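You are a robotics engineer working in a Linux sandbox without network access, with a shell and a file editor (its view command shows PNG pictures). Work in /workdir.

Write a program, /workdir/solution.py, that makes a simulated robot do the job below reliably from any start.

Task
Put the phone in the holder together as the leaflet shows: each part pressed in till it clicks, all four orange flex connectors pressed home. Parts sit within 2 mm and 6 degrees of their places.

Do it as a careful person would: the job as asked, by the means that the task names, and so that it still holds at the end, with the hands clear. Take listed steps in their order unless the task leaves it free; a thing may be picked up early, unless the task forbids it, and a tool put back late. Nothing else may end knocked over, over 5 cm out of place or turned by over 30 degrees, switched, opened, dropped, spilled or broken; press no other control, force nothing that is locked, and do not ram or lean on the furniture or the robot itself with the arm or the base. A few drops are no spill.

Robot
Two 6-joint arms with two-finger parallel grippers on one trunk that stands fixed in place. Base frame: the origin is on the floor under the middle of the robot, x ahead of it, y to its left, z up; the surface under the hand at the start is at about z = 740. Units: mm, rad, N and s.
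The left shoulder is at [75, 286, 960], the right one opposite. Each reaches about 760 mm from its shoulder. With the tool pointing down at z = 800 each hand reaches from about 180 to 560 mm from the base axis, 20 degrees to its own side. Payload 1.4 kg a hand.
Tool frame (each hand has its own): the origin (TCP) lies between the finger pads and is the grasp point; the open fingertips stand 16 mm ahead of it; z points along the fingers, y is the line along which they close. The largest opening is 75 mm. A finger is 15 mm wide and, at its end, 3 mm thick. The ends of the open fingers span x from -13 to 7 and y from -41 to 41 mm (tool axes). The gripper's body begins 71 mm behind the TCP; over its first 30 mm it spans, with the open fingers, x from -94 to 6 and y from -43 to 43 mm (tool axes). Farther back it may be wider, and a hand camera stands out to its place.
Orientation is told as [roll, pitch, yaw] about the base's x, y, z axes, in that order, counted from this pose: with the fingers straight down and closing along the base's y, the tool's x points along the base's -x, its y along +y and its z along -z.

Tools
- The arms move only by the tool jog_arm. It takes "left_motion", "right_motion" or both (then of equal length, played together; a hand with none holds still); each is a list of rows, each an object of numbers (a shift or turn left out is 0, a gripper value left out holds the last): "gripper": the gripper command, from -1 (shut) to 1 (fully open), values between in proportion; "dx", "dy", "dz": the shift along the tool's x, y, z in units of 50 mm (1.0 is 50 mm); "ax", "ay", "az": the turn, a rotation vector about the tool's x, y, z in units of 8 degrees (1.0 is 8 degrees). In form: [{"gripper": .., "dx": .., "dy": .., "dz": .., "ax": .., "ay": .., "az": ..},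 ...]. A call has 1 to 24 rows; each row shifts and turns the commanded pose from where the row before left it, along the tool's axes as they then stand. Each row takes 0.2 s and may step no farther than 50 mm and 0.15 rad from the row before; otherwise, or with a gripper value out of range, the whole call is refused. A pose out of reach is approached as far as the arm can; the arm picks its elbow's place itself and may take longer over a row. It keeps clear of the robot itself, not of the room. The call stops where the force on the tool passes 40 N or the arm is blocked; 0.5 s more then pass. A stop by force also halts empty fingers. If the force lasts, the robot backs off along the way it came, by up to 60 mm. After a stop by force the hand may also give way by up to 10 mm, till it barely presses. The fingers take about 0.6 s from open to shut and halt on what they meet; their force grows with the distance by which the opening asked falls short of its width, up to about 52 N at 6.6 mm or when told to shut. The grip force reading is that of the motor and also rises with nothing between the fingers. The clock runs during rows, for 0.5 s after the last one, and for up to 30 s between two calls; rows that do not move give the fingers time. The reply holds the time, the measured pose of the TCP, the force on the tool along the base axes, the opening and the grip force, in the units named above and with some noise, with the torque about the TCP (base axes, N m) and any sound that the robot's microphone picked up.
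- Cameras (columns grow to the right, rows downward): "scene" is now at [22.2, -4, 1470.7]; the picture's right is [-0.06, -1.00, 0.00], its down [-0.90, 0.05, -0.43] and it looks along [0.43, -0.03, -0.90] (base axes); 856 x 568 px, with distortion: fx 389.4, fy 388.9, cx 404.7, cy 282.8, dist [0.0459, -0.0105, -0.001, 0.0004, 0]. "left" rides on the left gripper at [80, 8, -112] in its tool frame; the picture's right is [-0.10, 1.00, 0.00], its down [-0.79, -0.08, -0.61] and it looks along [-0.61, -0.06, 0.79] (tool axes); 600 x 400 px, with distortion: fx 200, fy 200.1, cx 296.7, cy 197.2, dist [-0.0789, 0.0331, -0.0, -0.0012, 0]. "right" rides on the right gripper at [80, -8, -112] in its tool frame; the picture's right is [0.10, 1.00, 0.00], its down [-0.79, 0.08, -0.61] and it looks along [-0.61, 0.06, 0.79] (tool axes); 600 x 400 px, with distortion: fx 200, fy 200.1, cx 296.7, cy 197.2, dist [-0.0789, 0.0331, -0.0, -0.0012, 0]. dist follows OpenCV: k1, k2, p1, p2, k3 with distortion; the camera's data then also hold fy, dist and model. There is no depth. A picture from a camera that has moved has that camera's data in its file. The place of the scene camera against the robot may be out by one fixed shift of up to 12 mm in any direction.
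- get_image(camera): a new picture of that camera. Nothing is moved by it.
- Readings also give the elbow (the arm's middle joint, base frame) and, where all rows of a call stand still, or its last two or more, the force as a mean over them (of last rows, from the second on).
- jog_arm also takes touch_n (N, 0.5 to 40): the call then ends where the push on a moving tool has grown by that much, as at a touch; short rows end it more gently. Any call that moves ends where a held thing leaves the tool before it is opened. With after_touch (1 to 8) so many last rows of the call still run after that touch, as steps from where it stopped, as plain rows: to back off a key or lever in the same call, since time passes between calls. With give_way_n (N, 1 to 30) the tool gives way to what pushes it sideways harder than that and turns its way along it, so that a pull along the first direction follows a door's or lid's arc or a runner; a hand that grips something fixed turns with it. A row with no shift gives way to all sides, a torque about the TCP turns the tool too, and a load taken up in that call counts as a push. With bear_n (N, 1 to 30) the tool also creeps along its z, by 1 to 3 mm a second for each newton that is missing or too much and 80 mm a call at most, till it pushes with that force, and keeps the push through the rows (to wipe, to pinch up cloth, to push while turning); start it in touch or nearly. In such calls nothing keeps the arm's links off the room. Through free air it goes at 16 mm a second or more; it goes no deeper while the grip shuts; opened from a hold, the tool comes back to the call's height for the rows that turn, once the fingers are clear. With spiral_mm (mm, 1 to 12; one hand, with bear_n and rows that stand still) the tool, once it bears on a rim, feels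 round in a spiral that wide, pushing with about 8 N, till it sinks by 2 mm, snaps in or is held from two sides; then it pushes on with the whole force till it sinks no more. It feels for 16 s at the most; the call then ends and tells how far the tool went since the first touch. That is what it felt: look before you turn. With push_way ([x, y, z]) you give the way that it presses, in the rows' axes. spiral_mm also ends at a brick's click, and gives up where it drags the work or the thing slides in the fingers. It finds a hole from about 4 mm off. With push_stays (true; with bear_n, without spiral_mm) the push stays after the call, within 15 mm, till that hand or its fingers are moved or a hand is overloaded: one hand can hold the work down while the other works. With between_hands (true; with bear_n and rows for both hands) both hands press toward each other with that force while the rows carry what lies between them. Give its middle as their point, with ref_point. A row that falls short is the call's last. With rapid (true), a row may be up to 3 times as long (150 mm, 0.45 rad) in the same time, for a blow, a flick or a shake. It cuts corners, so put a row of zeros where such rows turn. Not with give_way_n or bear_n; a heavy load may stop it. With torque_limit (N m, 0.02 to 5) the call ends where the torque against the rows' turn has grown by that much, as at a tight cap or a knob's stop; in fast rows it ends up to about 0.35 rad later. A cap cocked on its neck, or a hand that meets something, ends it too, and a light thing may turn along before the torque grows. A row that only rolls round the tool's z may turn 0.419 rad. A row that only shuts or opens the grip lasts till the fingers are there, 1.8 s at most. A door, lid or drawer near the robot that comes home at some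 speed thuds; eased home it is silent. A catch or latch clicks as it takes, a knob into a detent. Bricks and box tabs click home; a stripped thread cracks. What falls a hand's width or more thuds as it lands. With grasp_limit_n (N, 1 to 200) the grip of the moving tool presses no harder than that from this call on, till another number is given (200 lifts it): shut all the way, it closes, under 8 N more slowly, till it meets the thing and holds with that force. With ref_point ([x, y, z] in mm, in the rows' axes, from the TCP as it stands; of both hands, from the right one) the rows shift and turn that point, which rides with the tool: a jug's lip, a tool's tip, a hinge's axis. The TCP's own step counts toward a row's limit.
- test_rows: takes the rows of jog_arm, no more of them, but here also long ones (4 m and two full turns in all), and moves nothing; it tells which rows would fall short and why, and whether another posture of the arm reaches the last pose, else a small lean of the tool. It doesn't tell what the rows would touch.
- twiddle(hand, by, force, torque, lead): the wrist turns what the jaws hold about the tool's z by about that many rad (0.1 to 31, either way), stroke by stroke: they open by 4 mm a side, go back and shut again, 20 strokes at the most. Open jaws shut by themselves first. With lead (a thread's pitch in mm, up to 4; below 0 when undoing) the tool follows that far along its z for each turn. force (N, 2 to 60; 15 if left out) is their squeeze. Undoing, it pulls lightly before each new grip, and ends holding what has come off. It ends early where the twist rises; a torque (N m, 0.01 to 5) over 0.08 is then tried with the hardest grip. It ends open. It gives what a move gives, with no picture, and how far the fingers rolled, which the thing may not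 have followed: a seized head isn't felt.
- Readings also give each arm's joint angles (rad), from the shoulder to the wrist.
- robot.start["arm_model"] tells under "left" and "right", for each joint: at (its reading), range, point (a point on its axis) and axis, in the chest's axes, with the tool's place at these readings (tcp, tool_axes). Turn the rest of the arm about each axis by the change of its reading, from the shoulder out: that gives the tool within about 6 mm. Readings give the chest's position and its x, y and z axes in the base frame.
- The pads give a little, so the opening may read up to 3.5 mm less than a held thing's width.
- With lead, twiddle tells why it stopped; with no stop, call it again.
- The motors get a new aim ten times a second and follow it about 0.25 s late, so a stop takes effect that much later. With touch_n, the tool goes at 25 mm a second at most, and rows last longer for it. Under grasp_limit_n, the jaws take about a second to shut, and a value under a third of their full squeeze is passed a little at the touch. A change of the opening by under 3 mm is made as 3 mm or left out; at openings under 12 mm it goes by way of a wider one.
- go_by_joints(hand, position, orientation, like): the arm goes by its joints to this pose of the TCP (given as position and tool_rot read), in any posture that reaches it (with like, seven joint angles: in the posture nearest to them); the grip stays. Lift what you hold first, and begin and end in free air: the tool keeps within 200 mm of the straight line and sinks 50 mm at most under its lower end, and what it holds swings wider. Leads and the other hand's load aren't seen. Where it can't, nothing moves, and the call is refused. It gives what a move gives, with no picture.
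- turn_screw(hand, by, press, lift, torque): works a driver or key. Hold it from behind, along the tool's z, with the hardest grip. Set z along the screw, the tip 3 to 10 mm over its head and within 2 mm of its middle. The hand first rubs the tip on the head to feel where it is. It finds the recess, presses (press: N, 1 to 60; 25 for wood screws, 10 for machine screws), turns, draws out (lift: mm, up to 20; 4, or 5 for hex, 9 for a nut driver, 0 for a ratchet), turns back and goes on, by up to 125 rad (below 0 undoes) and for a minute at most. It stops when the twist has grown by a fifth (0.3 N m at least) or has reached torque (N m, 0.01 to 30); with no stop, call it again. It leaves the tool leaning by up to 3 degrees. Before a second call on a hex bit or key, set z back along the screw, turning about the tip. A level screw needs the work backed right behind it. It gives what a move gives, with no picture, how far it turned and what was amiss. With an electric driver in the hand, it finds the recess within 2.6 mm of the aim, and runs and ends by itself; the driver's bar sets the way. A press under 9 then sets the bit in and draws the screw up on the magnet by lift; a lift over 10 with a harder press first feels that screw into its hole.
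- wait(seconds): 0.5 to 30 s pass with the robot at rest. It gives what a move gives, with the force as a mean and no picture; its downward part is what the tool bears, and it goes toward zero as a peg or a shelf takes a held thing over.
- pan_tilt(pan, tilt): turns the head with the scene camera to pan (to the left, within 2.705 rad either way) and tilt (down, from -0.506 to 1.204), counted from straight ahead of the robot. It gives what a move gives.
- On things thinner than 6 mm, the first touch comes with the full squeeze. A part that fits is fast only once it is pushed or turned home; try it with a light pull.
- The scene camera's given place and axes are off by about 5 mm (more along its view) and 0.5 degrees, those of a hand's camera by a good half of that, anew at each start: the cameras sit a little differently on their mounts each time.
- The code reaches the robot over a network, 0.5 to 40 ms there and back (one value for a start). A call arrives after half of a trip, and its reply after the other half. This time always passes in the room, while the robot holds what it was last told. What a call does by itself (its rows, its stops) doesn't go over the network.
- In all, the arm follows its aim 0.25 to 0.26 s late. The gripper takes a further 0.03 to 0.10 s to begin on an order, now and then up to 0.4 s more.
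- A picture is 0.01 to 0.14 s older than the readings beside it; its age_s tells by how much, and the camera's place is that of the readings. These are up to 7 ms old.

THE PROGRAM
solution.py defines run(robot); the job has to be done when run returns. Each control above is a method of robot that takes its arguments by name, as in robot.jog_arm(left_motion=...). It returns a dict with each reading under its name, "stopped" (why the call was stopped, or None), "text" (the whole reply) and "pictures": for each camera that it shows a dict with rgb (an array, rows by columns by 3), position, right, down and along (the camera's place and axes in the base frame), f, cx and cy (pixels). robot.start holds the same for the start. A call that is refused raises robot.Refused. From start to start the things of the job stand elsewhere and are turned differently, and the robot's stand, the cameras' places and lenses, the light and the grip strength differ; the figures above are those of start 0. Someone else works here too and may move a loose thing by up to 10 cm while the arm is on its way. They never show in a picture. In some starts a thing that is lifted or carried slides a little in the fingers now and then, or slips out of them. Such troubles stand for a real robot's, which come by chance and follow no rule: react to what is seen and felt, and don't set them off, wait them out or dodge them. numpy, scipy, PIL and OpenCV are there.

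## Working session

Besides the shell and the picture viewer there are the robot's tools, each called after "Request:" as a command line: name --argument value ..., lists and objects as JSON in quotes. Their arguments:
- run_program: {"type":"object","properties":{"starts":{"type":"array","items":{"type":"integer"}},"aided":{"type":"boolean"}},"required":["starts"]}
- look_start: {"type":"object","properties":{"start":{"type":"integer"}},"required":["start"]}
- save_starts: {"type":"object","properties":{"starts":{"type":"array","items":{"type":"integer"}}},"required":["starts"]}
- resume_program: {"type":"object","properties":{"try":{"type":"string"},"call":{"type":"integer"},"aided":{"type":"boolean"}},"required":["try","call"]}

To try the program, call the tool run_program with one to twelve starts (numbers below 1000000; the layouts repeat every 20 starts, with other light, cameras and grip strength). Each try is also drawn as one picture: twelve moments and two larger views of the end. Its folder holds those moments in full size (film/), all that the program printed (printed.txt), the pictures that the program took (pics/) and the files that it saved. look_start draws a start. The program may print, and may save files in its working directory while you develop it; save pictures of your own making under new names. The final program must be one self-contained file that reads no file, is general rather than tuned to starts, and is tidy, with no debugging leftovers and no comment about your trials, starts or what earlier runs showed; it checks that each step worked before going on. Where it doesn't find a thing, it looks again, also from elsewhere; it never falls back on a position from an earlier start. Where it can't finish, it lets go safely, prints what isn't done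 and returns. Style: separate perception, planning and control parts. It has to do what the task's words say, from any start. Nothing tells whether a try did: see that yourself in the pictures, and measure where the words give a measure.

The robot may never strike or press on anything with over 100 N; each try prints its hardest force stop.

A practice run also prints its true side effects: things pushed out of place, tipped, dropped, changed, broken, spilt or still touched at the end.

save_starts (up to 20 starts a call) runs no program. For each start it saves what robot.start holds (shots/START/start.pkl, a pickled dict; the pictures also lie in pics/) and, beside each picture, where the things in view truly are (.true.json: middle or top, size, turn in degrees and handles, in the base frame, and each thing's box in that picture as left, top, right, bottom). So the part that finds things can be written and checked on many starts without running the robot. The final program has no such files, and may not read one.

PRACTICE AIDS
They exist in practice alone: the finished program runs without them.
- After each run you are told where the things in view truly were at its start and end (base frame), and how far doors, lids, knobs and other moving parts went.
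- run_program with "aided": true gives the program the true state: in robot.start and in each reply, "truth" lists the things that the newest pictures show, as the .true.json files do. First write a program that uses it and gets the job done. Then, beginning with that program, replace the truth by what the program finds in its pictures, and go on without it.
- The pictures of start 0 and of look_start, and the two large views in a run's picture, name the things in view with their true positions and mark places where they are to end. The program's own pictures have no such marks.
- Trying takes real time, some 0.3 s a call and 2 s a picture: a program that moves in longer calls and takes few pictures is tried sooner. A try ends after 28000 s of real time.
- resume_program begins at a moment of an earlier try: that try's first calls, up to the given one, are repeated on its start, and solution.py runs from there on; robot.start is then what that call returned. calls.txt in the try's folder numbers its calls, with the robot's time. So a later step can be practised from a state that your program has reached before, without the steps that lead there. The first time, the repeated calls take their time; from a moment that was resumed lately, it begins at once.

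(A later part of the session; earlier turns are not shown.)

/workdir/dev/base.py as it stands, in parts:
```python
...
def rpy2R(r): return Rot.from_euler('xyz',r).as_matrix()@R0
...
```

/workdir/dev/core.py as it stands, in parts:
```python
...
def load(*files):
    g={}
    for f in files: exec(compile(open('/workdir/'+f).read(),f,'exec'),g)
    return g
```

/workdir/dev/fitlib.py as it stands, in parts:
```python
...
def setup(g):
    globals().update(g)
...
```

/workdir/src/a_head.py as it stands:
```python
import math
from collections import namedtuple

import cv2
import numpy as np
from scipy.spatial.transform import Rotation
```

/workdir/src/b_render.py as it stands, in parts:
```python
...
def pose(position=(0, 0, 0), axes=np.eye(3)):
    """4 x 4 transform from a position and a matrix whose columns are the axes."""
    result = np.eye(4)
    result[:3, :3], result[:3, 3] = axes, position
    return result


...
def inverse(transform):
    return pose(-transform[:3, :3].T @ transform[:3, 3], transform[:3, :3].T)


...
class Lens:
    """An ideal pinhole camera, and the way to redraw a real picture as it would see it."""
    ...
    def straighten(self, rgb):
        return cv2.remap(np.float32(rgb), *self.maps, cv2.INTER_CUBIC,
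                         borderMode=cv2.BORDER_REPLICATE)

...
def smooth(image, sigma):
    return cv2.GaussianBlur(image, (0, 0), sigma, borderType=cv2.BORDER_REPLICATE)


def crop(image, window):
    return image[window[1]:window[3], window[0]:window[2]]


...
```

```bash
cd /workdir && cat dev/model1.py dev/base.py dev/core.py dev/fitlib.py
```

```text
SIDE_SHADE = 0.6
PIXEL_TRUST = 0.3
PALETTE = dict(
    sheet=(85, 135, 180), line=(103, 153, 196), mat=(85, 175, 145), plate=(170, 164, 165),
    yellow=(215, 170, 45), navy=(58, 62, 88), dark=(58, 55, 55), floor=(182, 173, 167),
    steel=(160, 152, 145), lilac=(190, 140, 215), pale=(170, 160, 180),
    grey=(92, 87, 90), orange=(222, 118, 35), white=(220, 212, 205), black=(36, 34, 34),
    finger=(50, 50, 52))
FLOOR = 16.7
HOLDER = [
    ("plate", -54.8, 54.8, -100.7, 100.7, 3, 13.4),
    ("yellow", 37.5, 44.5, 51, 64.4, 13.4, 17.9), ("yellow", -44.5, -37.5, 51, 64.4, 13.4, 17.9),
    ("yellow", 37.5, 44.5, -64.4, -51, 13.4, 17.9), ("yellow", -44.5, -37.5, -64.4, -51, 13.4, 17.9),
    ("yellow", -13.7, 13.7, 82.4, 89.4, 13.4, 17.9), ("yellow", -13.7, 13.7, -89.4, -82.4, 13.4, 17.9),
    ("navy", -36.8, 36.8, -81.7, 81.7, 13.4, 19.4, 9.4, 1.5),
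    ("dark", -36, 36, -81, 81, FLOOR, FLOOR, 9),
    ("floor", -30, 30, -50, 70, FLOOR, FLOOR),
    ("pale", -12.2, 11.9, 46, 65.8, FLOOR, FLOOR), ("grey", -27.3, -15.3, 55, 67, FLOOR, FLOOR),
    ("dark", 17.2, 27.1, -43.1, 24.8, FLOOR, FLOOR), ("dark", -27.3, -19.3, -43.1, 24.8, FLOOR, FLOOR),
    ("lilac", 15.2, 25.1, -14.2, -8.3, FLOOR, FLOOR), ("lilac", 15.2, 25.1, -40.3, -34.3, FLOOR, FLOOR),
    ("lilac", -27.3, -17.3, -14.2, -8.3, FLOOR, FLOOR),
    ("orange", [(12.4, 30), (-3.7, 30), (-3.7, -19.5), (4.9, -19.5), (12.4, -8.2)], FLOOR, FLOOR),
    ("orange", [(4.9, -15), (-3.7, -15), (-5.1, -22), (-5.1, -47.5), (4.9, -47.5)], FLOOR, FLOOR),
    ("orange", -13.2, -7.2, 11.9, 30, FLOOR, FLOOR), ("white", 0.9, 11.1, 3.8, 13.8, FLOOR, FLOOR),
    ("steel", 29.6, 30.4, -47, 70, FLOOR, 19), ("steel", -30.7, -29.9, -47, 70, FLOOR, 19),
    ("steel", -30, 30, 70.2, 70.9, FLOOR, 18.8), ("steel", -30, 30, 29.6, 32, FLOOR, 19.3),
    ("steel", -30, 30, -50.3, -47.2, FLOOR, 19), ("steel", 32.4, 33.4, -50.5, 60.5, FLOOR, 17),
    ("steel", 12.5, 27.5, 71, 79.7, FLOOR, 17.9, 0, 0.45), ("steel", -4.3, 4.3, 71, 79.7, FLOOR, 17.9, 0, 0.45),
    ("steel", -24.6, -13.2, 71, 79.7, FLOOR, 17.9, 0, 0.45),
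    ("steel", 21.1, 33.3, -64.2, -51.8, FLOOR, 18, 6.1, 0.5),
    ("steel", 17.1, 25.8, -78.9, -64.8, FLOOR, 18, 0, 0.5),
    ("steel", -32.9, -15.8, -76.9, -51.6, FLOOR, 18, 0, 0.45),
    ("black", 13.4, 14.4, -80, -52.3, FLOOR, 17.6), ("black", -14.4, -13.4, -80, -52.3, FLOOR, 17.6)]
LMAT=[['mat',-143.6,94.2,124.5,322.0,0,3]]
RMAT=[['mat',-143.6,94.2,-322.0,-124.5,0,3]]
POSTS=[[-114.5,275,5,6.3,4.2],[-114.2,214.1,-6.5,9.2,4.7],[-114.5,155,8,4.2,4.2],[-61.7,157,7,14,12.6],[-61.7,223.8,-7.5,7.1,11.3],[-61.7,288.2,9.7,8.4,8.4],[-12,225,-5,5.6,5.6],[45,174,-6,40,26],[47,274,-1,52,36],
 [-111.5,-165,11,18,19],[-111.3,-228.4,-7.5,10.6,5.9],[-111.5,-287,0,7,7],[-54.8,-165.9,-6.5,10.3,16.2],[-54.7,-238.3,8.1,4.9,8.1],[42,-183,3,40,53],[42,-287,-4,52,24]]
GRID=[[-10.15,-10.33,49.7,49.8,0.8]]
import numpy as np, cv2, pickle, json
from scipy.spatial.transform import Rotation as Rot
R0=np.diag([-1.,1.,-1.])
def rpy2R(r): return Rot.from_euler('xyz',r).as_matrix()@R0
def R2rpy(R): return Rot.from_matrix(R@R0.T).as_euler('xyz')
class Arm:
    def __init__(s,robot,side):
        s.r=robot; s.side=side; s.last=robot.start
        s.cp,s.cR=s.pose()
    def pose(s):
        return np.array(s.last[s.side+'_position'],float), rpy2R(s.last[s.side+'_tool_rot'])
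    def rows(s,p,R,p0,R0_,step=45,ang=0.13,grip=None):
        rv=Rot.from_matrix(R0_.T@R).as_rotvec()
        n=int(max(1,np.ceil(np.linalg.norm(p-p0)/step),np.ceil(np.linalg.norm(rv)/ang)))
        rows=[]; Rc=R0_
        for i in range(n):
            d=Rc.T@(p-p0)/n/50; a=np.degrees(rv/n)/8
            row=dict(dx=d[0],dy=d[1],dz=d[2],ax=a[0],ay=a[1],az=a[2])
            row={k:float(v) for k,v in row.items()}
            if grip is not None: row['gripper']=grip
            rows.append(row); Rc=Rc@Rot.from_rotvec(rv/n).as_matrix()
        return rows
    def jog(s,rows,**kw):
        s.last=s.r.jog_arm(**{s.side+'_motion':rows},**kw); return s.last
    def goto(s,p,R,grip=None,**kw):
        p=np.array(p,float)
        rows=s.rows(p,R,s.cp,s.cR,grip=grip)
        for i in range(0,len(rows),24): r=s.jog(rows[i:i+24],**kw)
        s.cp,s.cR=p,R
        return r
class Kin:
    def __init__(s,m,chest=np.array([0,0,960.])):
        k=[0,1,3,4,5,6]
        s.at=np.array(m['at'])[k]; s.rng=np.array(m['range'])[k]
        s.pt=np.array(m['point'])[k]+chest; s.ax=np.array(m['axis'])[k]; s.ax/=np.linalg.norm(s.ax,axis=1)[:,None]
        s.tcp=np.array(m['tcp'])+chest
        u,_,vt=np.linalg.svd(np.array(m['tool_axes']).T); s.R=u@vt
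    def fk(s,q,jac=False):
        R=np.eye(3); t=np.zeros(3); A=[];P=[]
        for i in range(6):
            A.append(R@s.ax[i]); P.append(R@s.pt[i]+t)
            Ri=cv2.Rodrigues(s.ax[i]*(q[i]-s.at[i]))[0]
            t=R@(s.pt[i]-Ri@s.pt[i])+t; R=R@Ri
        p=R@s.tcp+t
        if not jac: return p,R@s.R
        A=np.array(A);P=np.array(P)
        return p,R@s.R,np.vstack([np.cross(A,p-P).T,A.T])
    def ik(s,p,R,q=None):
        q=np.array([0,0.7,1.4,1.0,1.57,0]) if q is None else np.array(q,float)
        for it in range(60):
            pp,RR,J=s.fk(q,True)
            e=np.r_[p-pp,200*Rot.from_matrix(R@RR.T).as_rotvec()]
            if np.linalg.norm(e)<1e-3: break
            J=J.copy(); J[3:]*=200
            dq=np.linalg.solve(J.T@J+4*np.eye(6),J.T@e)
            dq*=min(1,0.4/np.abs(dq).max())
            q=np.clip(q+dq,s.rng[:,0],s.rng[:,1])
        return q,np.linalg.norm(e)
import glob,sys,pickle,json,time
def load(*files):
    g={}
    for f in files: exec(compile(open('/workdir/'+f).read(),f,'exec'),g)
    return g
import sys; sys.path.insert(0,'/workdir/dev')
from core import *
import copy, functools
def setup(g):
    globals().update(g)
_cache={}
def mesh_of(slabs):
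    key=repr(slabs)
    if key not in _cache:
        if len(_cache)>3000: _cache.clear()
        _cache[key]=Mesh(slabs)
    return _cache[key]
def post_slab(p):
    x,y,a,sx,sy=p
    return ['mat',(outline(-sx/2,sx/2,-sy/2,sy/2)@rotation((0,0,math.radians(a)))[:2,:2].T+(x,y)).tolist(),3,10]
def grid_slabs(g):
    x0,y0,dx,dy,w=g
    return [['line',x0+dx*k-w/2,x0+dx*k+w/2,-345,345,0,0] for k in range(-3,4)]+[['line',-165,160,y0+dy*k-w/2,y0+dy*k+w/2,0,0] for k in range(-6,8)]
def crude_mask():
    gm=np.ones((400,600),np.uint8)
    for p in ([[125,400],[125,250],[232,160],[262,160],[262,400]],[[333,400],[333,160],[365,160],[475,260],[475,400]],[[125,255],[475,255],[475,400],[125,400]]): cv2.fillPoly(gm,[np.array(p)],0)
    return gm>0
def region_mask(view,box=(-165,150,-335,335)):
    H,W=view.usable.shape
    uv=np.stack(np.meshgrid(np.arange(W),np.arange(H)),-1)
    P=view.on_plane(uv,pose())
    return np.float32((P[...,0]>box[0])&(P[...,0]<box[1])&(P[...,1]>box[2])&(P[...,1]<box[3])&(np.abs(P[...,2])<1))
def hide(view,centres):
    m=np.ones(view.usable.shape,np.uint8)
    for c,s in centres:
        pts=np.array([[c[0]+a*s[0],c[1]+b*s[1],z] for a in(-1,1) for b in(-1,1) for z in (3,c[2]+3)])
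        if (apply(inverse(view.camera),pts)[:,2]<10).any(): continue
        cv2.fillConvexPoly(m,cv2.convexHull(np.int32(np.clip(view.pixels(pts),-2000,2000))),0)
    return np.float32(m)
def track(view,bodies,usable,softs=(2.5,1.5,0.8,0,0,0),prior=(8,0.05)):
    start=view.camera.copy(); win=(0,0,600,260)
    W=np.diag([1/prior[0]**2]*3+[1/prior[1]**2]*3)
    for s in softs:
        seen,drawn,_=view.sketch(win,bodies,soften=s,fine=4 if s<1 else 2)
        H,g=pull(view,win,seen,drawn,crop(usable,win),pose((0,0,10)),view.camera[:3,3],4+2.5*s,cell=4)
        d=np.linalg.solve(H+W,-g-W@twist_between(start,view.camera))
        view.camera=nudged(view.camera,d)
    return H,d
def joint_fit(views,masks,build,tables,params,iters=3,free_cams=True,lam=None,span=4,wins=None,verbose=True):
    """params: list of (list of (row,col,sign)), step, prior sigma). build(tables,i)->bodies"""
    n=len(params); total=np.zeros(n)
    def bump(p,d):
        for row,col,sg in p[0]: row[col]+=sg*d
    for it in range(iters):
        A=np.zeros((n,n)); b=np.zeros(n); back=[]; cost=0
        for i,(v,m) in enumerate(zip(views,masks)):
            win=wins[i] if wins else (0,0,600,260); base=build(i)
            seen,drawn,_=v.sketch(win,base); us=crop(m,win)
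            r,a,w=compare(seen,drawn,us,span); sw=np.sqrt(w*PIXEL_TRUST)[...,None]; cost+=(r*r*sw*sw).sum()
            cols=[];idx=[]
            for k,p in enumerate(params):
                bump(p,p[1]); b1=build(i); bump(p,-2*p[1]); b2=build(i); bump(p,p[1])
                pts=[]
                for x,y in zip(b1,b2):
                    if x.mesh is y.mesh and np.array_equal(x.pose,y.pose): continue
                    if x.mesh.quads.shape==y.mesh.quads.shape and np.array_equal(x.pose,y.pose):
                        ch=np.abs(x.mesh.quads-y.mesh.quads).max((1,2))>1e-6; pts.append(apply(x.pose,x.mesh.quads[ch].reshape(-1,3)))
                    else: pts.append(apply(x.pose,x.mesh.quads.reshape(-1,3)))
                if not pts or not len(np.vstack(pts)): continue
                w2=v.window(np.vstack(pts),6)
                if w2 is None: continue
                w2=(max(w2[0],win[0]),max(w2[1],win[1]),min(w2[2],win[2]),min(w2[3],win[3]))
                if w2[2]-w2[0]<6 or w2[3]-w2[1]<6: continue
                D=(v.sketch(w2,b1)[1]-v.sketch(w2,b2)[1])/(2*p[1])
                full=np.zeros_like(drawn); full[w2[1]-win[1]:w2[3]-win[1],w2[0]-win[0]:w2[2]-win[0]]=D
                c=(full*a[...,None]*sw).ravel(); nz=np.flatnonzero(c); cols.append((nz,c[nz])); idx.append(k)
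            nc=0
            if free_cams:
                c0=v.camera
                for k in range(6):
                    e=np.zeros(6); e[k]=0.25 if k<3 else 0.002
                    v.camera=nudged(c0,e); d1=v.sketch(win,base)[1]; v.camera=nudged(c0,-e); d2=v.sketch(win,base)[1]
                    c=((d1-d2)/(2*e[k])*a[...,None]*sw).ravel(); nz=np.flatnonzero(c); cols.append((nz,c[nz]))
                v.camera=c0; nc=6
            if not cols: back.append(None); continue
            import scipy.sparse as sp
            J=sp.csr_matrix((np.concatenate([c[1] for c in cols]).astype(float),np.concatenate([c[0] for c in cols]),np.r_[0,np.cumsum([len(c[0]) for c in cols])]),shape=(len(cols),r.size))
            H=(J@J.T).toarray(); g=J@(r*sw).ravel(); m_=len(idx)
            if nc:
                Hc=np.linalg.inv(H[m_:,m_:]+np.diag([1/25.]*3+[1/0.03**2]*3)); B=H[:m_,m_:]
                A[np.ix_(idx,idx)]+=H[:m_,:m_]-B@Hc@B.T; b[idx]+=g[:m_]-B@Hc@g[m_:]; back.append((idx,Hc,B,g[m_:]))
            else: A[np.ix_(idx,idx)]+=H; b[idx]+=g; back.append(None)
        pw=np.array([1/p[2]**2 for p in params])
        d=np.linalg.solve(A+np.diag(pw)+0.02*np.diag(np.diag(A))*(lam or 0),b-pw*total)
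        d=np.clip(d*1.2,-4*np.array([p[1] for p in params]),4*np.array([p[1] for p in params])); total+=d
        for p,x in zip(params,d): bump(p,x)
        for v,k in zip(views,back):
            if k: v.camera=nudged(v.camera,k[1]@(k[3]-k[2].T@d[k[0]]))
        if verbose: print('it',it,'cost',round(cost),'step',np.abs(d).max().round(2),np.sqrt((d*d).mean()).round(3),flush=True)
    return np.sqrt(np.diag(np.linalg.inv(A+np.diag(pw))))
def rnd(x,n=1):
    if isinstance(x,(list,tuple)): return [rnd(a,n) for a in x]
    return x if isinstance(x,str) else (round(float(x),n) if round(float(x),n)%1 else int(round(float(x))))
def show(pairs,path,s=2):
    W=max(p.shape[1] for p in pairs)
    im=np.vstack([np.pad(p,((0,2),(0,W-p.shape[1]),(0,0))) for p in pairs])
    cv2.imwrite(path,cv2.resize(np.uint8(np.clip(im,0,255))[...,::-1],None,fx=s,fy=s,interpolation=cv2.INTER_CUBIC))
```

```bash
cd /workdir && cat dev/arm1.py dev/comp.py dev/e6.py dev/fit6.py; cat shots/0/pics/*scene.true.json | head -c 2500; ls shots/0 shots/0/pics runs/008_start6
```

```text
from fitlib import *
g=load('src/a_head.py','dev/model1.py','src/b_render.py','src/c_align.py','dev/base.py'); globals().update(g); setup(g)
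log,_=pickle.load(open('/workdir/dev/set6.pkl','rb')); res=pickle.load(open('/workdir/dev/cams2.pkl','rb'))
st=pickle.load(open('/workdir/shots/6/start.pkl','rb'))
np.set_printoptions(linewidth=200,suppress=True)
for side in ('left','right'):
    K=Kin(st['arm_model'][side]); rows=[]
    for i,l in enumerate(log):
        if l['side']!=side or 47<=i<=70 or i in(0,1,2): continue
        s=l['state']; q=np.array(s[side+'_joint angles'])[[0,1,3,4,5,6]]; p=np.array(s[side+'_position']); R=rpy2R(s[side+'_tool_rot'])
        pf,Rf,J=K.fk(q,True)
        q2,_=K.ik(p,R,q)
        pic=l['pic']; u,_,vt=np.linalg.svd(np.array([pic['right'],pic['down'],pic['along']]).T); rc=pose(pic['position'],u@vt)
        mount=inverse(pose(p,R))@rc
        tool=pose((376,150,740))@res[i][0]@inverse(mount)
        e=twist_between(pose(p,R),tool)
        dq=np.linalg.solve(J,e)
        rows.append((i,q2,J,R,e,p))
        if i%3==0: print(i,(pf-p).round(1),q2.round(2),'e',e[:3].round(1),np.degrees(e[3:]).round(2),'dq',np.degrees(dq).round(2), mount[:3,3].round(1))
    pickle.dump(rows,open(f'/tmp/rows_{side}.pkl','wb'))
import sys; sys.path.insert(0,'/workdir/dev')
from geo import *
def composite(log,R,t,xr,yr,z,res,sel=None,power=6,ret_var=False):
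    acc=0;W=0;a2=0
    for i,l in enumerate(log):
        if sel is not None and i not in sel: continue
        c=np.array([np.mean(xr),np.mean(yr),z])
        if np.linalg.norm(c-t[i])>260: continue
        im,ok,uv=rectify(l['pic']['rgb'],R[i],t[i],intr(l['pic']),xr,yr,z,res)
        if not ok.any(): continue
        uv=np.clip(uv,-1e3,1e3)
        a,b=np.gradient(uv[...,0]); c_,d=np.gradient(uv[...,1])
        det=np.abs(a*d-b*c_); fr=a*a+b*b+c_*c_+d*d
        smin=np.sqrt(np.maximum(fr-np.sqrt(np.maximum(fr*fr-4*det*det,0)),0)/2)/res
        xs=np.arange(xr[1],xr[0],-res); ys=np.arange(yr[1],yr[0],-res); X,Y=np.meshgrid(xs,ys,indexing='ij')
        cs=(t[i][2]-z)/np.sqrt((X-t[i][0])**2+(Y-t[i][1])**2+(t[i][2]-z)**2)
        w=ok*(uv[...,1]<158)*(smin*cs**2)**power*np.clip(np.minimum(uv[...,1],158-uv[...,1])/8,0,1)
        acc=acc+im*w[...,None]; W=W+w; a2=a2+(im.astype(float)**2)*w[...,None]
    m=acc/(W[...,None]+1e-12)
    if ret_var: return m,(a2/(W[...,None]+1e-12)-m*m).sum(-1)
    return m.astype(np.uint8)
def ticks(im,xr,yr,res,step=10,o=(0,0)):
    im=cv2.copyMakeBorder(im,18,0,30,0,cv2.BORDER_CONSTANT,value=(255,255,255))
    for y in np.arange(np.ceil((yr[0]-o[1])),yr[1]-o[1]):
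        u=int(round((yr[1]-o[1]-y)/res))+30; big=y%step==0
        cv2.line(im,(u,18),(u,10 if big else 15),(0,0,0))
        if big: cv2.putText(im,str(int(y)),(u-8,9),0,0.33,(0,0,0))
    for x in np.arange(np.ceil((xr[0]-o[0])),xr[1]-o[0]):
        v=int(round((xr[1]-o[0]-x)/res))+18; big=x%step==0
        cv2.line(im,(30,v),(22 if big else 27,v),(0,0,0))
        if big: cv2.putText(im,str(int(x)),(0,v+3),0,0.33,(0,0,0))
    return im
def run(robot):
    L=Arm(robot,'left'); Rr=Arm(robot,'right')
    K={s:Kin(robot.start['arm_model'][s]) for s in ('left','right')}
    log=[]
    def shot(a,tag):
        a.jog([{},{}])
        r=robot.get_image(camera=a.side)
        p,R=a.pose()
        print(tag,'err',(p-a.cp).round(1),a.last['stopped'],a.last['left_gripper_width'],a.last['right_gripper_width'])
        log.append(dict(tag=tag,side=a.side,pic=r['pictures'][a.side],state={k:v for k,v in a.last.items() if k!='pictures'},truth=r.get('truth')))
    def view(a,cam,pitch,yaw,tag,roll=0):
        R=rpy2R([roll,pitch,yaw]); p=np.array(cam,float)-R@np.array([80,8 if a.side=='left' else -8,-112.])
        if K[a.side].ik(p,R)[1]>0.5: print('unreach',cam,pitch,yaw); return
        a.goto(p,R); shot(a,tag)
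    Rr.goto([300,-300,950],rpy2R([0,0,0]))
    L.goto([300,350,950],rpy2R([0,0,0]))
    for a,ys in ((L,(370,270)),(Rr,(-70,20))):
        for y in ys:
            for x,z,pt in ((230,1000,0),(300,980,0.1),(215,920,-0.2),(250,920,0.0)):
                view(a,[x,y,z],pt,0,'mat')
        a.goto([400,ys[0],900],rpy2R([0,0,0]))
        a.goto([420,400 if a is L else -300,1000],rpy2R([0,-1.0,0]))
        a.goto([420,400 if a is L else -300,1100],rpy2R([0,-1.5,0]))
        for g in (1,0.3,-0.4,-0.8,-1):
            a.jog([{'gripper':g},{}]); shot(a,'grip')
        a.jog([{'gripper':1}])
        a.goto([300,350 if a is L else -300,950],rpy2R([0,0,0]))
    # left fingers seen from the side
    RL=np.array([[0,0,-1.],[0,-1,0],[-1,0,0]]).T
    RL=rpy2R([-1.2,0,0])
    RL=RL@Rot.from_rotvec([0,0,0]).as_matrix()
    print(K['left'].ik(np.array([280,0,880.]),RL))
    L.goto([280,100,900],RL); L.goto([280,0,880],RL,grip=-0.5)
    Rr.goto([350,-120,900],rpy2R([0,0,0]))
    view(Rr,[262,-50,960],0,0,'side')
    view(Rr,[262,-20,950],0,0,'side')
    view(Rr,[262,-70,930],0,0,'side')
    L.jog([{'gripper':-1},{}]); shot(Rr,'side')
    pickle.dump(log,open('log.pkl','wb'))
from fitlib import *
g=load('src/a_head.py','dev/model1.py','src/b_render.py','src/c_align.py'); globals().update(g); setup(g)
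log,_=pickle.load(open('/workdir/dev/set6.pkl','rb'))
_,_,_,_,_,cams,sel,hid,FL,PV=pickle.load(open('/workdir/dev/m2.pkl','rb'))
hid=hid+[((0,28,22),(15,4)),((0,-46,22),(7,4))]
lens=Lens(log[0]['pic']); lens.blur=0.6
bodies=[Body(mesh_of(s),pose()) for s in (HOLDER,LMAT+RMAT+[post_slab(p) for p in POSTS],grid_slabs(GRID[0]))]
res=[]
for i,l in enumerate(log):
    v=View(lens,l['pic']['rgb'],pose((0.3,0,0))@cams[i],crude_mask())
    m=v.usable*region_mask(v)*hide(v,hid); c=v.camera
    H,d=track(v,bodies,m,softs=(3,2.5,1.5,1.5,0.8,0,0,0))
    res.append((v.camera,H))
    C=np.linalg.inv(H+1e-6*np.eye(6))
    if i%6==0: print(i,twist_between(c,v.camera)[:3].round(2),d[:3].round(2),np.sqrt(np.diag(C)).round(4))
pickle.dump(res,open('/workdir/dev/cams2.pkl','wb'))
{"time_s": 0.0, "things": [{"name": "earpiece", "centre": [257.0, 204.0, 745.0], "size": [6.0, 13.0, 3.0], "yaw": -101.0, "tilt": 0, "foot_top_z": [743.0, 746.0], "box": [287, 338, 292, 345]}, {"name": "light sensor", "centre": [261.0, 275.0, 752.0], "size": [6.0, 9.0, 3.0], "yaw": -85.0, "tilt": 0, "foot_top_z": [750.0, 753.0]}, {"name": "logic board", "centre": [421.0, 174.0, 751.0], "size": [37.0, 58.0, 2.0], "yaw": -96.0, "tilt": 0, "foot_top_z": [750.0, 752.0]}, {"name": "copper shield", "centre": [356.0, 181.0, 744.0], "size": [18.0, 20.0, 2.0], "yaw": -82.0, "tilt": 0, "foot_top_z": [743.0, 745.0], "box": [299, 288, 309, 299]}, {"name": "tin shield", "centre": [291.0, 254.0, 744.0], "size": [16.0, 10.0, 2.0], "yaw": -88.0, "tilt": 0, "foot_top_z": [743.0, 745.0], "box": [260, 324, 269, 329]}, {"name": "main camera", "centre": [327.0, 268.0, 745.0], "size": [12.0, 12.0, 4.0], "yaw": -74.0, "tilt": 0, "foot_top_z": [743.0, 747.0], "box": [254, 306, 263, 313]}, {"name": "wide-angle camera", "centre": [364.0, 225.0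, 752.0], "size": [8.0, 8.0, 4.0], "yaw": -95.0, "tilt": 0, "foot_top_z": [750.0, 754.0]}, {"name": "port board", "centre": [264.0, -165.0, 752.0], "size": [27.0, 26.0, 4.0], "yaw": -79.0, "tilt": 0, "foot_top_z": [750.0, 754.0], "box": [473, 317, 491, 333]}, {"name": "brass shield", "centre": [316.0, -283.0, 744.0], "size": [9.0, 15.0, 2.0], "yaw": -73.0, "tilt": 0, "foot_top_z": [743.0, 745.0], "box": [532, 294, 539, 302]}, {"name": "vibration motor", "centre": [264.0, -287.0, 752.0], "size": [10.0, 10.0, 3.0], "yaw": -90.0, "tilt": 0, "foot_top_z": [750.0, 753.0], "box": [542, 318, 548, 324]}, {"name": "loudspeaker", "centre": [355.0, -206.0, 745.0], "size": [23.0, 15.0, 4.0], "yaw": -116.0, "tilt": 0, "foot_top_z": [743.0, 747.0], "box": [487, 277, 500, 288]}, {"name": "earphone jack", "centre": [279.0, -236.0, 745.0], "size": [12.0, 6.0, 4.0], "yaw": -69.0, "tilt": 0, "foot_top_z": [743.0, 747.0], "box": [512, 313, 519, 319]}, {"name": "pouch battery", "centre": [418.0, -183.0, 752.0], "size": [76.0, 58.0, 5.0], "yaw": -87.0, "tilt": 0, "foot_top_z": [750.0, 755.0], "box": [459, 240, 501, 269]}, {"name": "camera cover", "centre": [423.0, 274.0, 750.0], "size": [52.0, 74.0, 2.0], "yaw": -91.0, "tilt": 0, "foot_top_z": [749.0, 751.0], "box": [244, 249, 274, 282]}, {"name": "speaker cover", "centre": [418.0, -287.0, 750.0], "size": [34.0, 74.0, 2.0], "yaw": -94.0, "tilt": 0, "foot_top_z": [749.0, 751.0], "box": [518, 237, 539, 268]}, {"name"runs/008_start6:
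calls.txt
film
film.png
log.pkl
pics
printed.txt
solution.py

shots/0:
pics
start.pkl

shots/0/pics:
000_left.json
000_left.png
000_left.true.json
000_right.json
000_right.png
000_right.true.json
000_scene.json
000_scene.png
000_scene.true.json
```

View /workdir/start0/pics/000_scene.png

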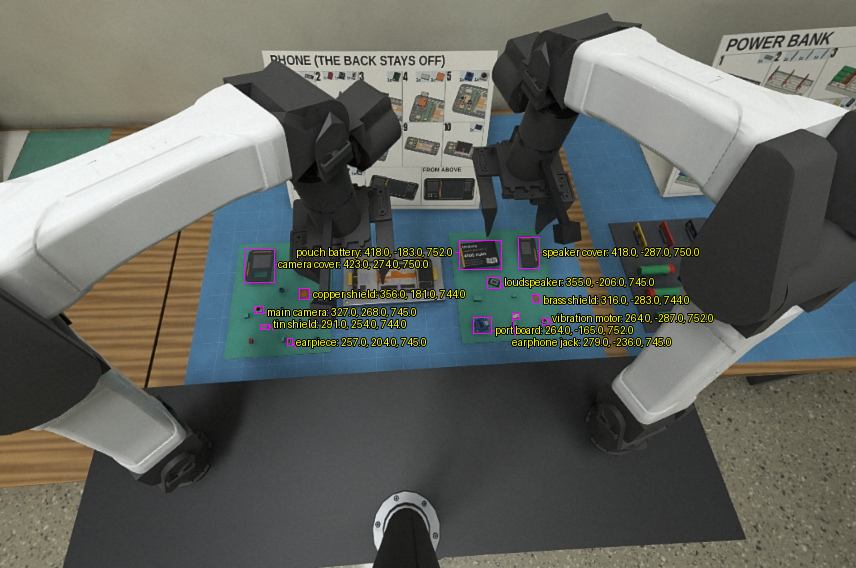

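```bash
cd /workdir/dev && cat > v1.py <<'E'
from fitlib import *
import numpy as np, cv2
log,_=pickle.load(open('/workdir/dev/set6.pkl','rb'))
for i,l in enumerate(log):
    s=l['state']; print(i,l['side'],l.get('tag'),np.round(s[l['side']+'_position']),np.round(s[l['side']+'_tool_rot'],2), end=' | ' if i%2==0 else '\n')
ims=[log[i]['pic']['rgb'][:280] for i in (5,20,50,62)]
cv2.imwrite('/tmp/a.png',np.vstack([np.hstack(ims[:2]),np.hstack(ims[2:])])[...,::-1])
E
python v1.py | head -50
```

```text
0 left phone [469. 206. 816.] [ 0.   -0.59  0.01] | 1 left phone [472. 148. 818.] [-0.01 -0.61 -0.  ]
2 left phone [471.  93. 817.] [-0.01 -0.6  -0.01] | 3 left phone [471.  95. 793.] [ 0.01 -0.56 -0.01]
4 left phone [467. 152. 789.] [ 0.01 -0.54  0.  ] | 5 left phone [468. 206. 789.] [ 0.01 -0.54  0.  ]
6 left phone [442. 206. 792.] [ 0.   -0.21 -0.01] | 7 left phone [441. 149. 791.] [-0.01 -0.21 -0.  ]
8 left phone [442.  94. 792.] [-0.01 -0.21 -0.  ] | 9 left phone [422.  78. 800.] [ 0.   -0.01 -0.01]
10 left phone [418. 143. 797.] [0.01 0.01 0.  ] | 11 left phone [418. 208. 797.] [0.01 0.01 0.  ]
12 left phone [428. 207. 815.] [0.   0.19 0.  ] | 13 left phone [428. 143. 815.] [ 0.    0.19 -0.  ]
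14 left phone [428.  78. 815.] [ 0.    0.19 -0.  ] | 15 left phone [412. 147. 798.] [ 0.   -0.14  0.59]
16 left phone [412. 209. 794.] [ 0.01 -0.15  0.61] | 17 left lmat [433. 314. 798.] [ 0.   -0.05  0.  ]
18 left lmat [438. 405. 799.] [ 0.01 -0.06  0.01] | 19 left lmat [372. 312. 796.] [-0.   -0.04 -0.  ]
20 left lmat [376. 403. 798.] [ 0.01 -0.06  0.01] | 21 left lmat [313. 311. 797.] [-0.   -0.04 -0.  ]
22 left lmat [315. 404. 798.] [ 0.01 -0.06  0.01] | 23 right rmat [ 434. -111.  799.] [ 0.   -0.04 -0.  ]
24 right rmat [436. -20. 800.] [ 0.01 -0.05  0.01] | 25 right rmat [ 373. -111.  796.] [-0.   -0.04 -0.01]
26 right rmat [375. -21. 799.] [ 0.01 -0.05  0.01] | 27 right rmat [ 314. -111.  797.] [-0.   -0.04 -0.01]
28 right rmat [315. -20. 799.] [ 0.01 -0.05  0.01] | 29 left phone [418. 206. 791.] [-0.01 -0.59  0.01]
30 left phone [420. 170. 792.] [-0.01 -0.61 -0.  ] | 31 left phone [420. 141. 792.] [-0.01 -0.61 -0.  ]
32 left phone [419. 111. 792.] [-0.01 -0.61 -0.  ] | 33 left phone [419.  76. 792.] [-0.01 -0.61 -0.  ]
34 left phone [456.  77. 793.] [-0.01 -0.61  0.02] | 35 left phone [453. 115. 788.] [ 0.01 -0.59  0.01]
36 left phone [452. 144. 789.] [ 0.01 -0.59  0.01] | 37 left phone [453. 174. 789.] [ 0.01 -0.59  0.01]
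38 left phone [452. 208. 788.] [ 0.   -0.59  0.01] | 39 left phone [442. 207. 793.] [ 0.01 -0.26 -0.  ]
40 left phone [442. 141. 792.] [-0.01 -0.26 -0.01] | 41 left phone [441.  76. 792.] [-0.01 -0.26 -0.01]
42 left phone [369.  61. 790.] [ 0.01 -0.3  -1.56] | 43 left phone [367. 113. 790.] [-0.   -0.29 -1.56]
44 left phone [366. 162. 790.] [-0.01 -0.29 -1.56] | 45 left phone [400. 116. 793.] [-0.01 -0.3  -0.81]
46 left phone [398. 168. 790.] [-0.   -0.28 -0.79] | 47 left lmat [329. 302. 782.] [-0.   -0.64  0.  ]
48 left lmat [332. 363. 785.] [ 0.   -0.66  0.01] | 49 left lmat [332. 419. 785.] [ 0.01 -0.66  0.01]
50 left lmat [381. 301. 785.] [-0.   -0.65 -0.  ] | 51 left lmat [383. 363. 786.] [ 0.   -0.66  0.01]
52 left lmat [382. 418. 786.] [ 0.01 -0.66  0.01] | 53 left lmat [433. 302. 786.] [-0.   -0.66 -0.01]
54 left lmat [433. 364. 786.] [ 0.   -0.66  0.01] | 55 left lmat [433. 420. 786.] [ 0.01 -0.66  0.01]
56 left lmat [484. 301. 786.] [-0.   -0.66 -0.  ] | 57 left lmat [484. 363. 785.] [ 0.   -0.66  0.01]
58 left lmat [484. 418. 786.] [ 0.01 -0.66  0.01] | 59 right rmat [ 329. -126.  784.] [ 0.01 -0.64 -0.01]
60 right rmat [329. -64. 784.] [ 0.   -0.65  0.01] | 61 right rmat [330. -10. 786.] [ 0.   -0.65  0.01]
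62 right rmat [ 379. -128.  782.] [-0.01 -0.64 -0.  ] | 63 right rmat [380. -64. 786.] [ 0.   -0.65  0.01]
64 right rmat [380.  -9. 785.] [ 0.   -0.65  0.01] | 65 right rmat [ 429. -128.  783.] [-0.01 -0.64 -0.  ]
66 right rmat [431. -64. 786.] [ 0.   -0.65  0.01] | 67 right rmat [432.  -9. 786.] [ 0.   -0.65  0.01]
68 right rmat [ 479. -127.  782.] [-0.01 -0.64 -0.  ] | 69 right rmat [481. -64. 786.] [ 0.   -0.66  0.01]
70 right rmat [482.  -9. 786.] [ 0.   -0.65  0.01] | 71 right phone [437.  86. 793.] [ 0.01 -0.51  0.28]
72 right phone [435. 132. 793.] [ 0.01 -0.5   0.3 ] | 73 right phone [389. 141. 793.] [-0.01 -0.31  1.39]
74 left mat [309. 362. 890.] [0. 0. 0.] | 75 left mat [369. 361. 860.] [-0.01  0.09 -0.  ]
76 left mat [313. 362. 826.] [ 0.   -0.19  0.01] | 77 left mat [331. 362. 808.] [-0.   -0.01 -0.  ]
78 left mat [310. 262. 887.] [-0. -0. -0.] | 79 left mat [369. 263. 861.] [0.   0.09 0.01]
80 left mat [314. 262. 826.] [-0.   -0.19 -0.01] | 81 left mat [331. 263. 809.] [ 0.01 -0.01  0.  ]
82 right mat [308. -62. 890.] [0.   0.   0.01] | 83 right mat [369. -62. 862.] [-0.    0.09 -0.01]
84 right mat [314. -62. 826.] [-0.   -0.19  0.01] | 85 right mat [332. -61. 809.] [ 0.   -0.01 -0.01]
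86 right mat [310.  29. 888.] [ 0.   -0.01  0.01] | 87 right mat [370.  28. 861.] [ 0.    0.09 -0.01]
88 right mat [313.  27. 824.] [-0.   -0.19  0.01] | 89 right mat [332.  29. 808.] [ 0.   -0.01 -0.01]
```

View /tmp/a.png

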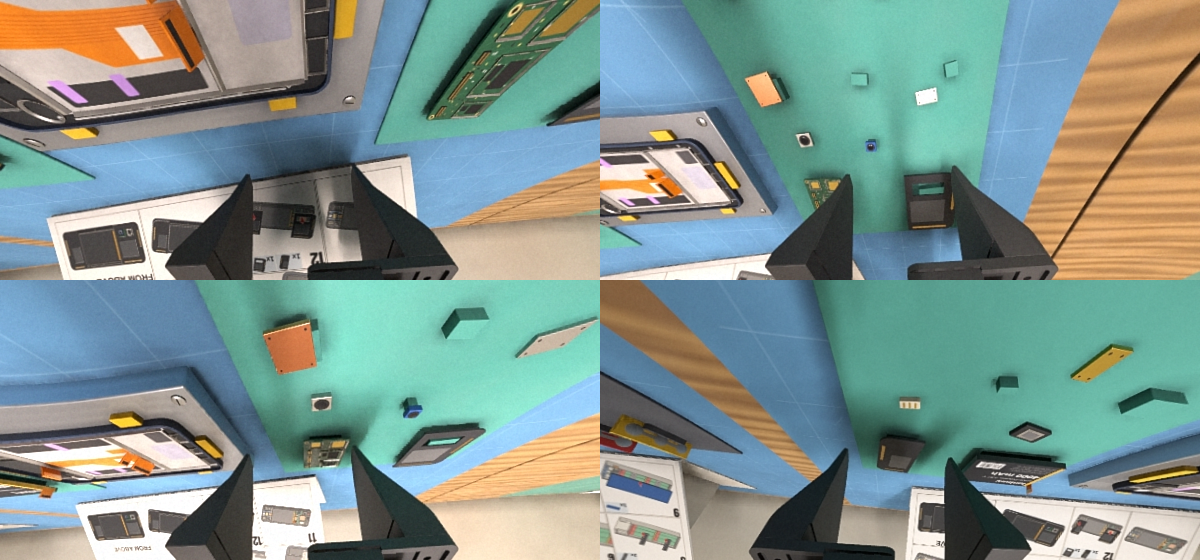

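```bash
cd /workdir/dev && cat > v2.py <<'E'
from fitlib import *
import numpy as np, cv2
log=pickle.load(open('/workdir/runs/008_start6/log.pkl','rb'))
G=[l for l in log if l['tag']=='grip']
for l in G: print(l['side'],l['state'][l['side']+'_gripper_width'])
ims=[np.uint8(255*(G[i]['pic']['rgb'][150:400,110:490]/255.)**0.6) for i in (0,2,4,5,7,9)]
cv2.imwrite('/tmp/a.png',cv2.resize(np.vstack([np.hstack(ims[:3]),np.hstack(ims[3:])])[...,::-1],None,fx=1.4,fy=1.4,interpolation=cv2.INTER_CUBIC))
S=[l for l in log if l['tag']=='side']
ims=[np.uint8(255*(l['pic']['rgb'][:200,100:500]/255.)**0.6) for l in S]
cv2.imwrite('/tmp/b.png',cv2.resize(np.vstack([np.hstack(ims[:2]),np.hstack(ims[2:])])[...,::-1],None,fx=1.8,fy=1.8,interpolation=cv2.INTER_CUBIC))
E
python v2.py | head -50
```

```text
left 74.9
left 49.0
left 23.2
left 8.0
left 0.0
right 74.9
right 49.0
right 23.2
right 8.0
right 0.0
```

View /tmp/a.png

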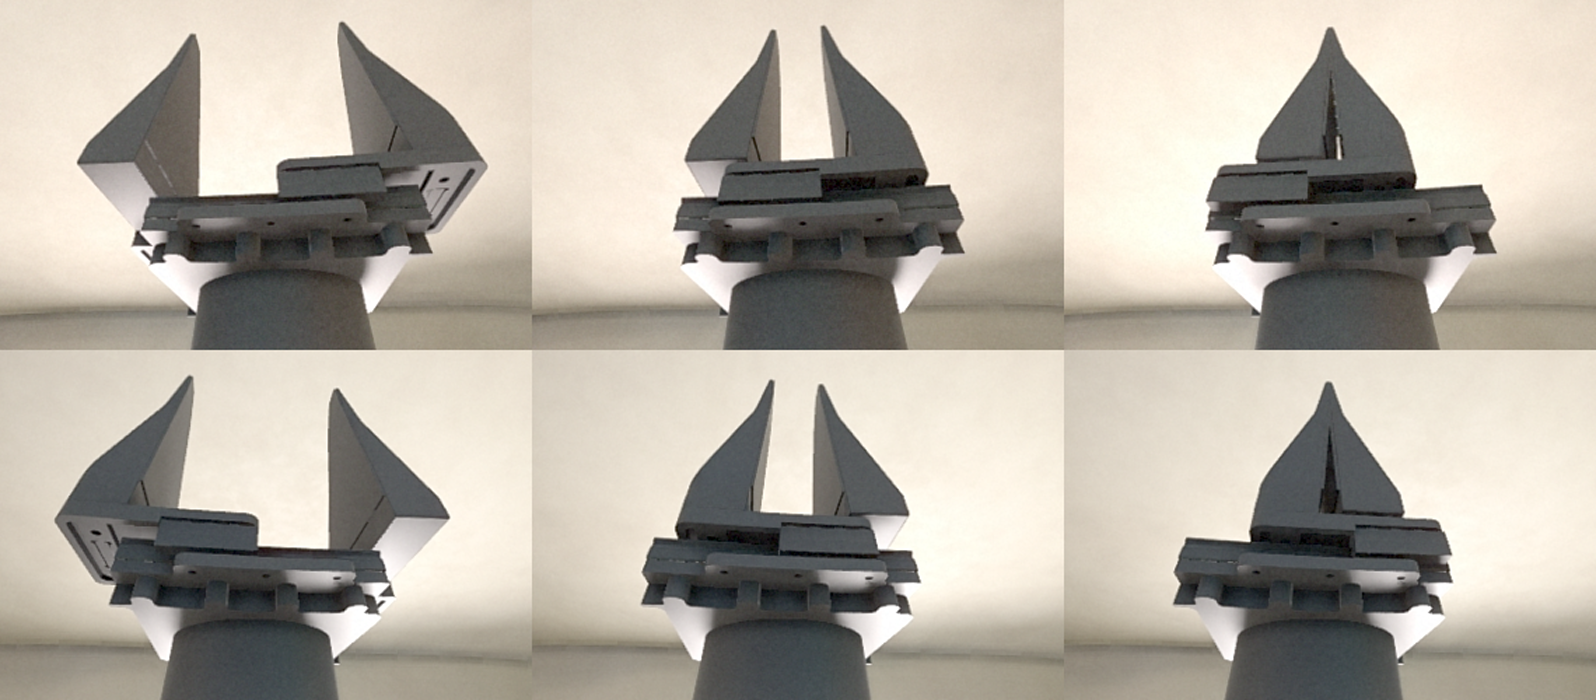

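View /tmp/b.png

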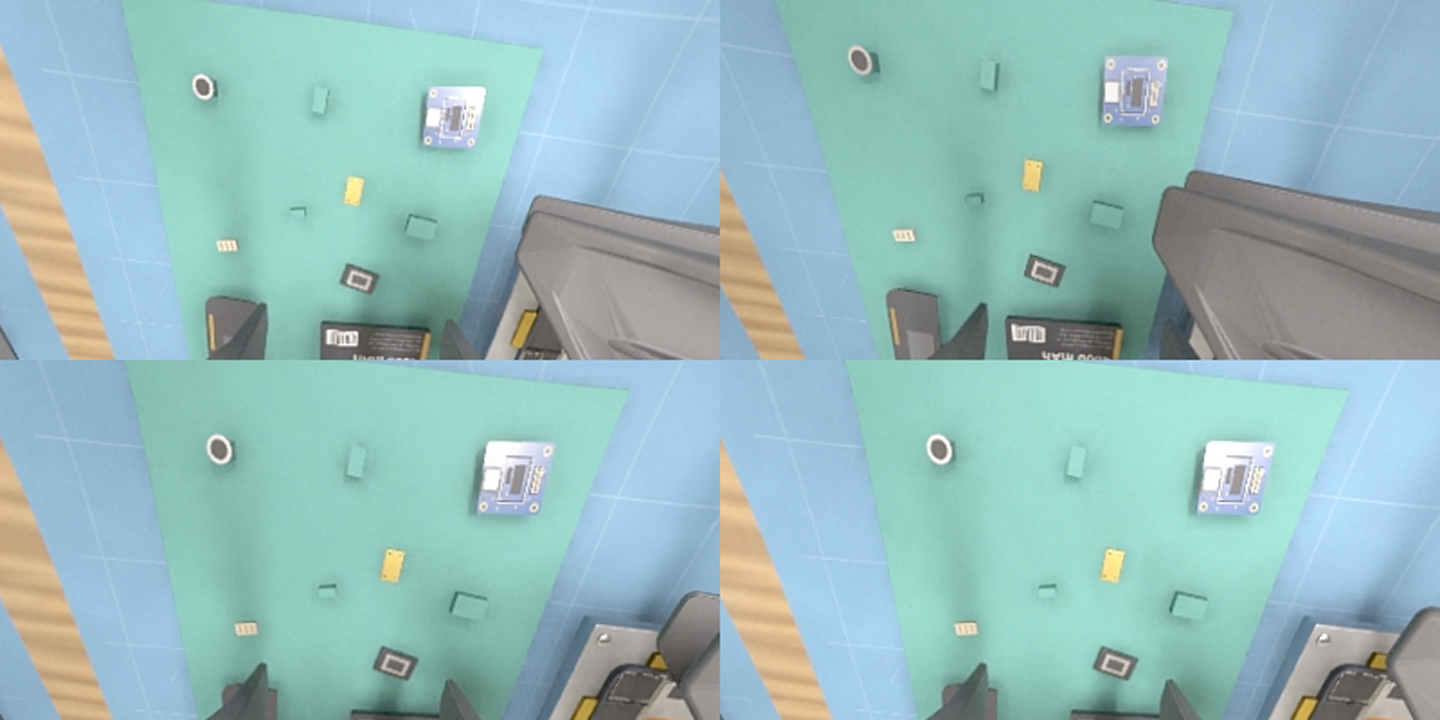

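```bash
cd /workdir/dev && cat > fing1.py <<'E'
from fitlib import *
g=load('src/a_head.py','dev/model1.py','src/b_render.py','src/c_align.py','dev/base.py'); globals().update(g); setup(g)
from scipy.optimize import least_squares
np.set_printoptions(linewidth=200,suppress=True)
log=pickle.load(open('/workdir/runs/008_start6/log.pkl','rb'))
G=[l for l in log if l['tag']=='grip']
data=[]
win=(140,155,460,250)
for l in G:
    side=l['side']; pic=l['pic']; s=l['state']; lens=Lens(pic)
    u,_,vt=np.linalg.svd(np.array([pic['right'],pic['down'],pic['along']]).T); rc=pose(pic['position'],u@vt)
    mount=inverse(pose(s[side+'_position'],rpy2R(s[side+'_tool_rot'])))@rc
    im=crop(lens.straighten(pic['rgb']),win).mean(2)
    bg=smooth(cv2.dilate(smooth(im,1),np.ones((9,9))),2); fg=np.minimum(smooth(cv2.erode(smooth(im,0.7),np.ones((5,5))),1),110)
    bg=np.maximum(bg,200)-3
    a=np.clip((bg-im)/(bg-fg),0,1)
    from skimage import measure
    data.append((side,lens,mount,s[side+'_gripper_width'],a))
E
python -c "import skimage" ; python - <<'E'
import pickle,numpy as np,cv2
log=pickle.load(open('/workdir/runs/008_start6/log.pkl','rb'))
G=[l for l in log if l['tag']=='grip']
ims=[G[0]['pic']['rgb'][160:210,220:270],G[0]['pic']['rgb'][160:210,335:385],G[3]['pic']['rgb'][160:210,275:325],G[4]['pic']['rgb'][160:210,275:325]]
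cv2.imwrite('/tmp/a.png',cv2.resize(np.uint8(255*(np.hstack(ims)/255.)**0.7)[...,::-1],None,fx=7,fy=7,interpolation=cv2.INTER_NEAREST))
print(G[4]['pic']['rgb'][168:182,292:306,1])
print(G[4]['pic']['rgb'][215,270:292,1])
E
```

```text
[[226 226 230 231 229 233 232 235 231 222 234 232 229 227]
 [224 227 230 231 232 217 167 137 134 136 194 232 229 225]
 [226 224 227 230 231 185  89  54  56  64 130 210 230 225]
 [225 227 228 232 214 131  55  52  51  49  83 173 236 230]
 [228 228 229 230 185  81  51  59  54  48  56 128 221 230]
 [229 224 229 231 173  65  54  57  56  53  49  96 193 236]
 [231 228 230 211 129  55  54  54  52  54  48  65 146 234]
 [230 231 232 185  78  48  53  50  49  54  50  49 111 216]
 [231 235 234 176  63  50  55  52  51  55  54  47  82 176]
 [230 237 217 130  51  51  55  52  53  54  54  50  59 132]
 [232 234 187  80  48  56  57  52  48  50  53  50  48 100]
 [234 224 152  58  47  51  53  53  48  51  52  51  45  69]
 [236 215 115  49  49  49  50  50  49  55  51  50  47  52]
 [234 191  76  48  54  55  52  48  49  51  52  55  52  47]]
[253 254 252 175  74  42  47  52  55  55  52  53  53  51  50  51  51  52
  52  50  49  47]Traceback (most recent call last):
  File "<string>", line 1, in <module>
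    import skimage
ModuleNotFoundError: No module named 'skimage'
```

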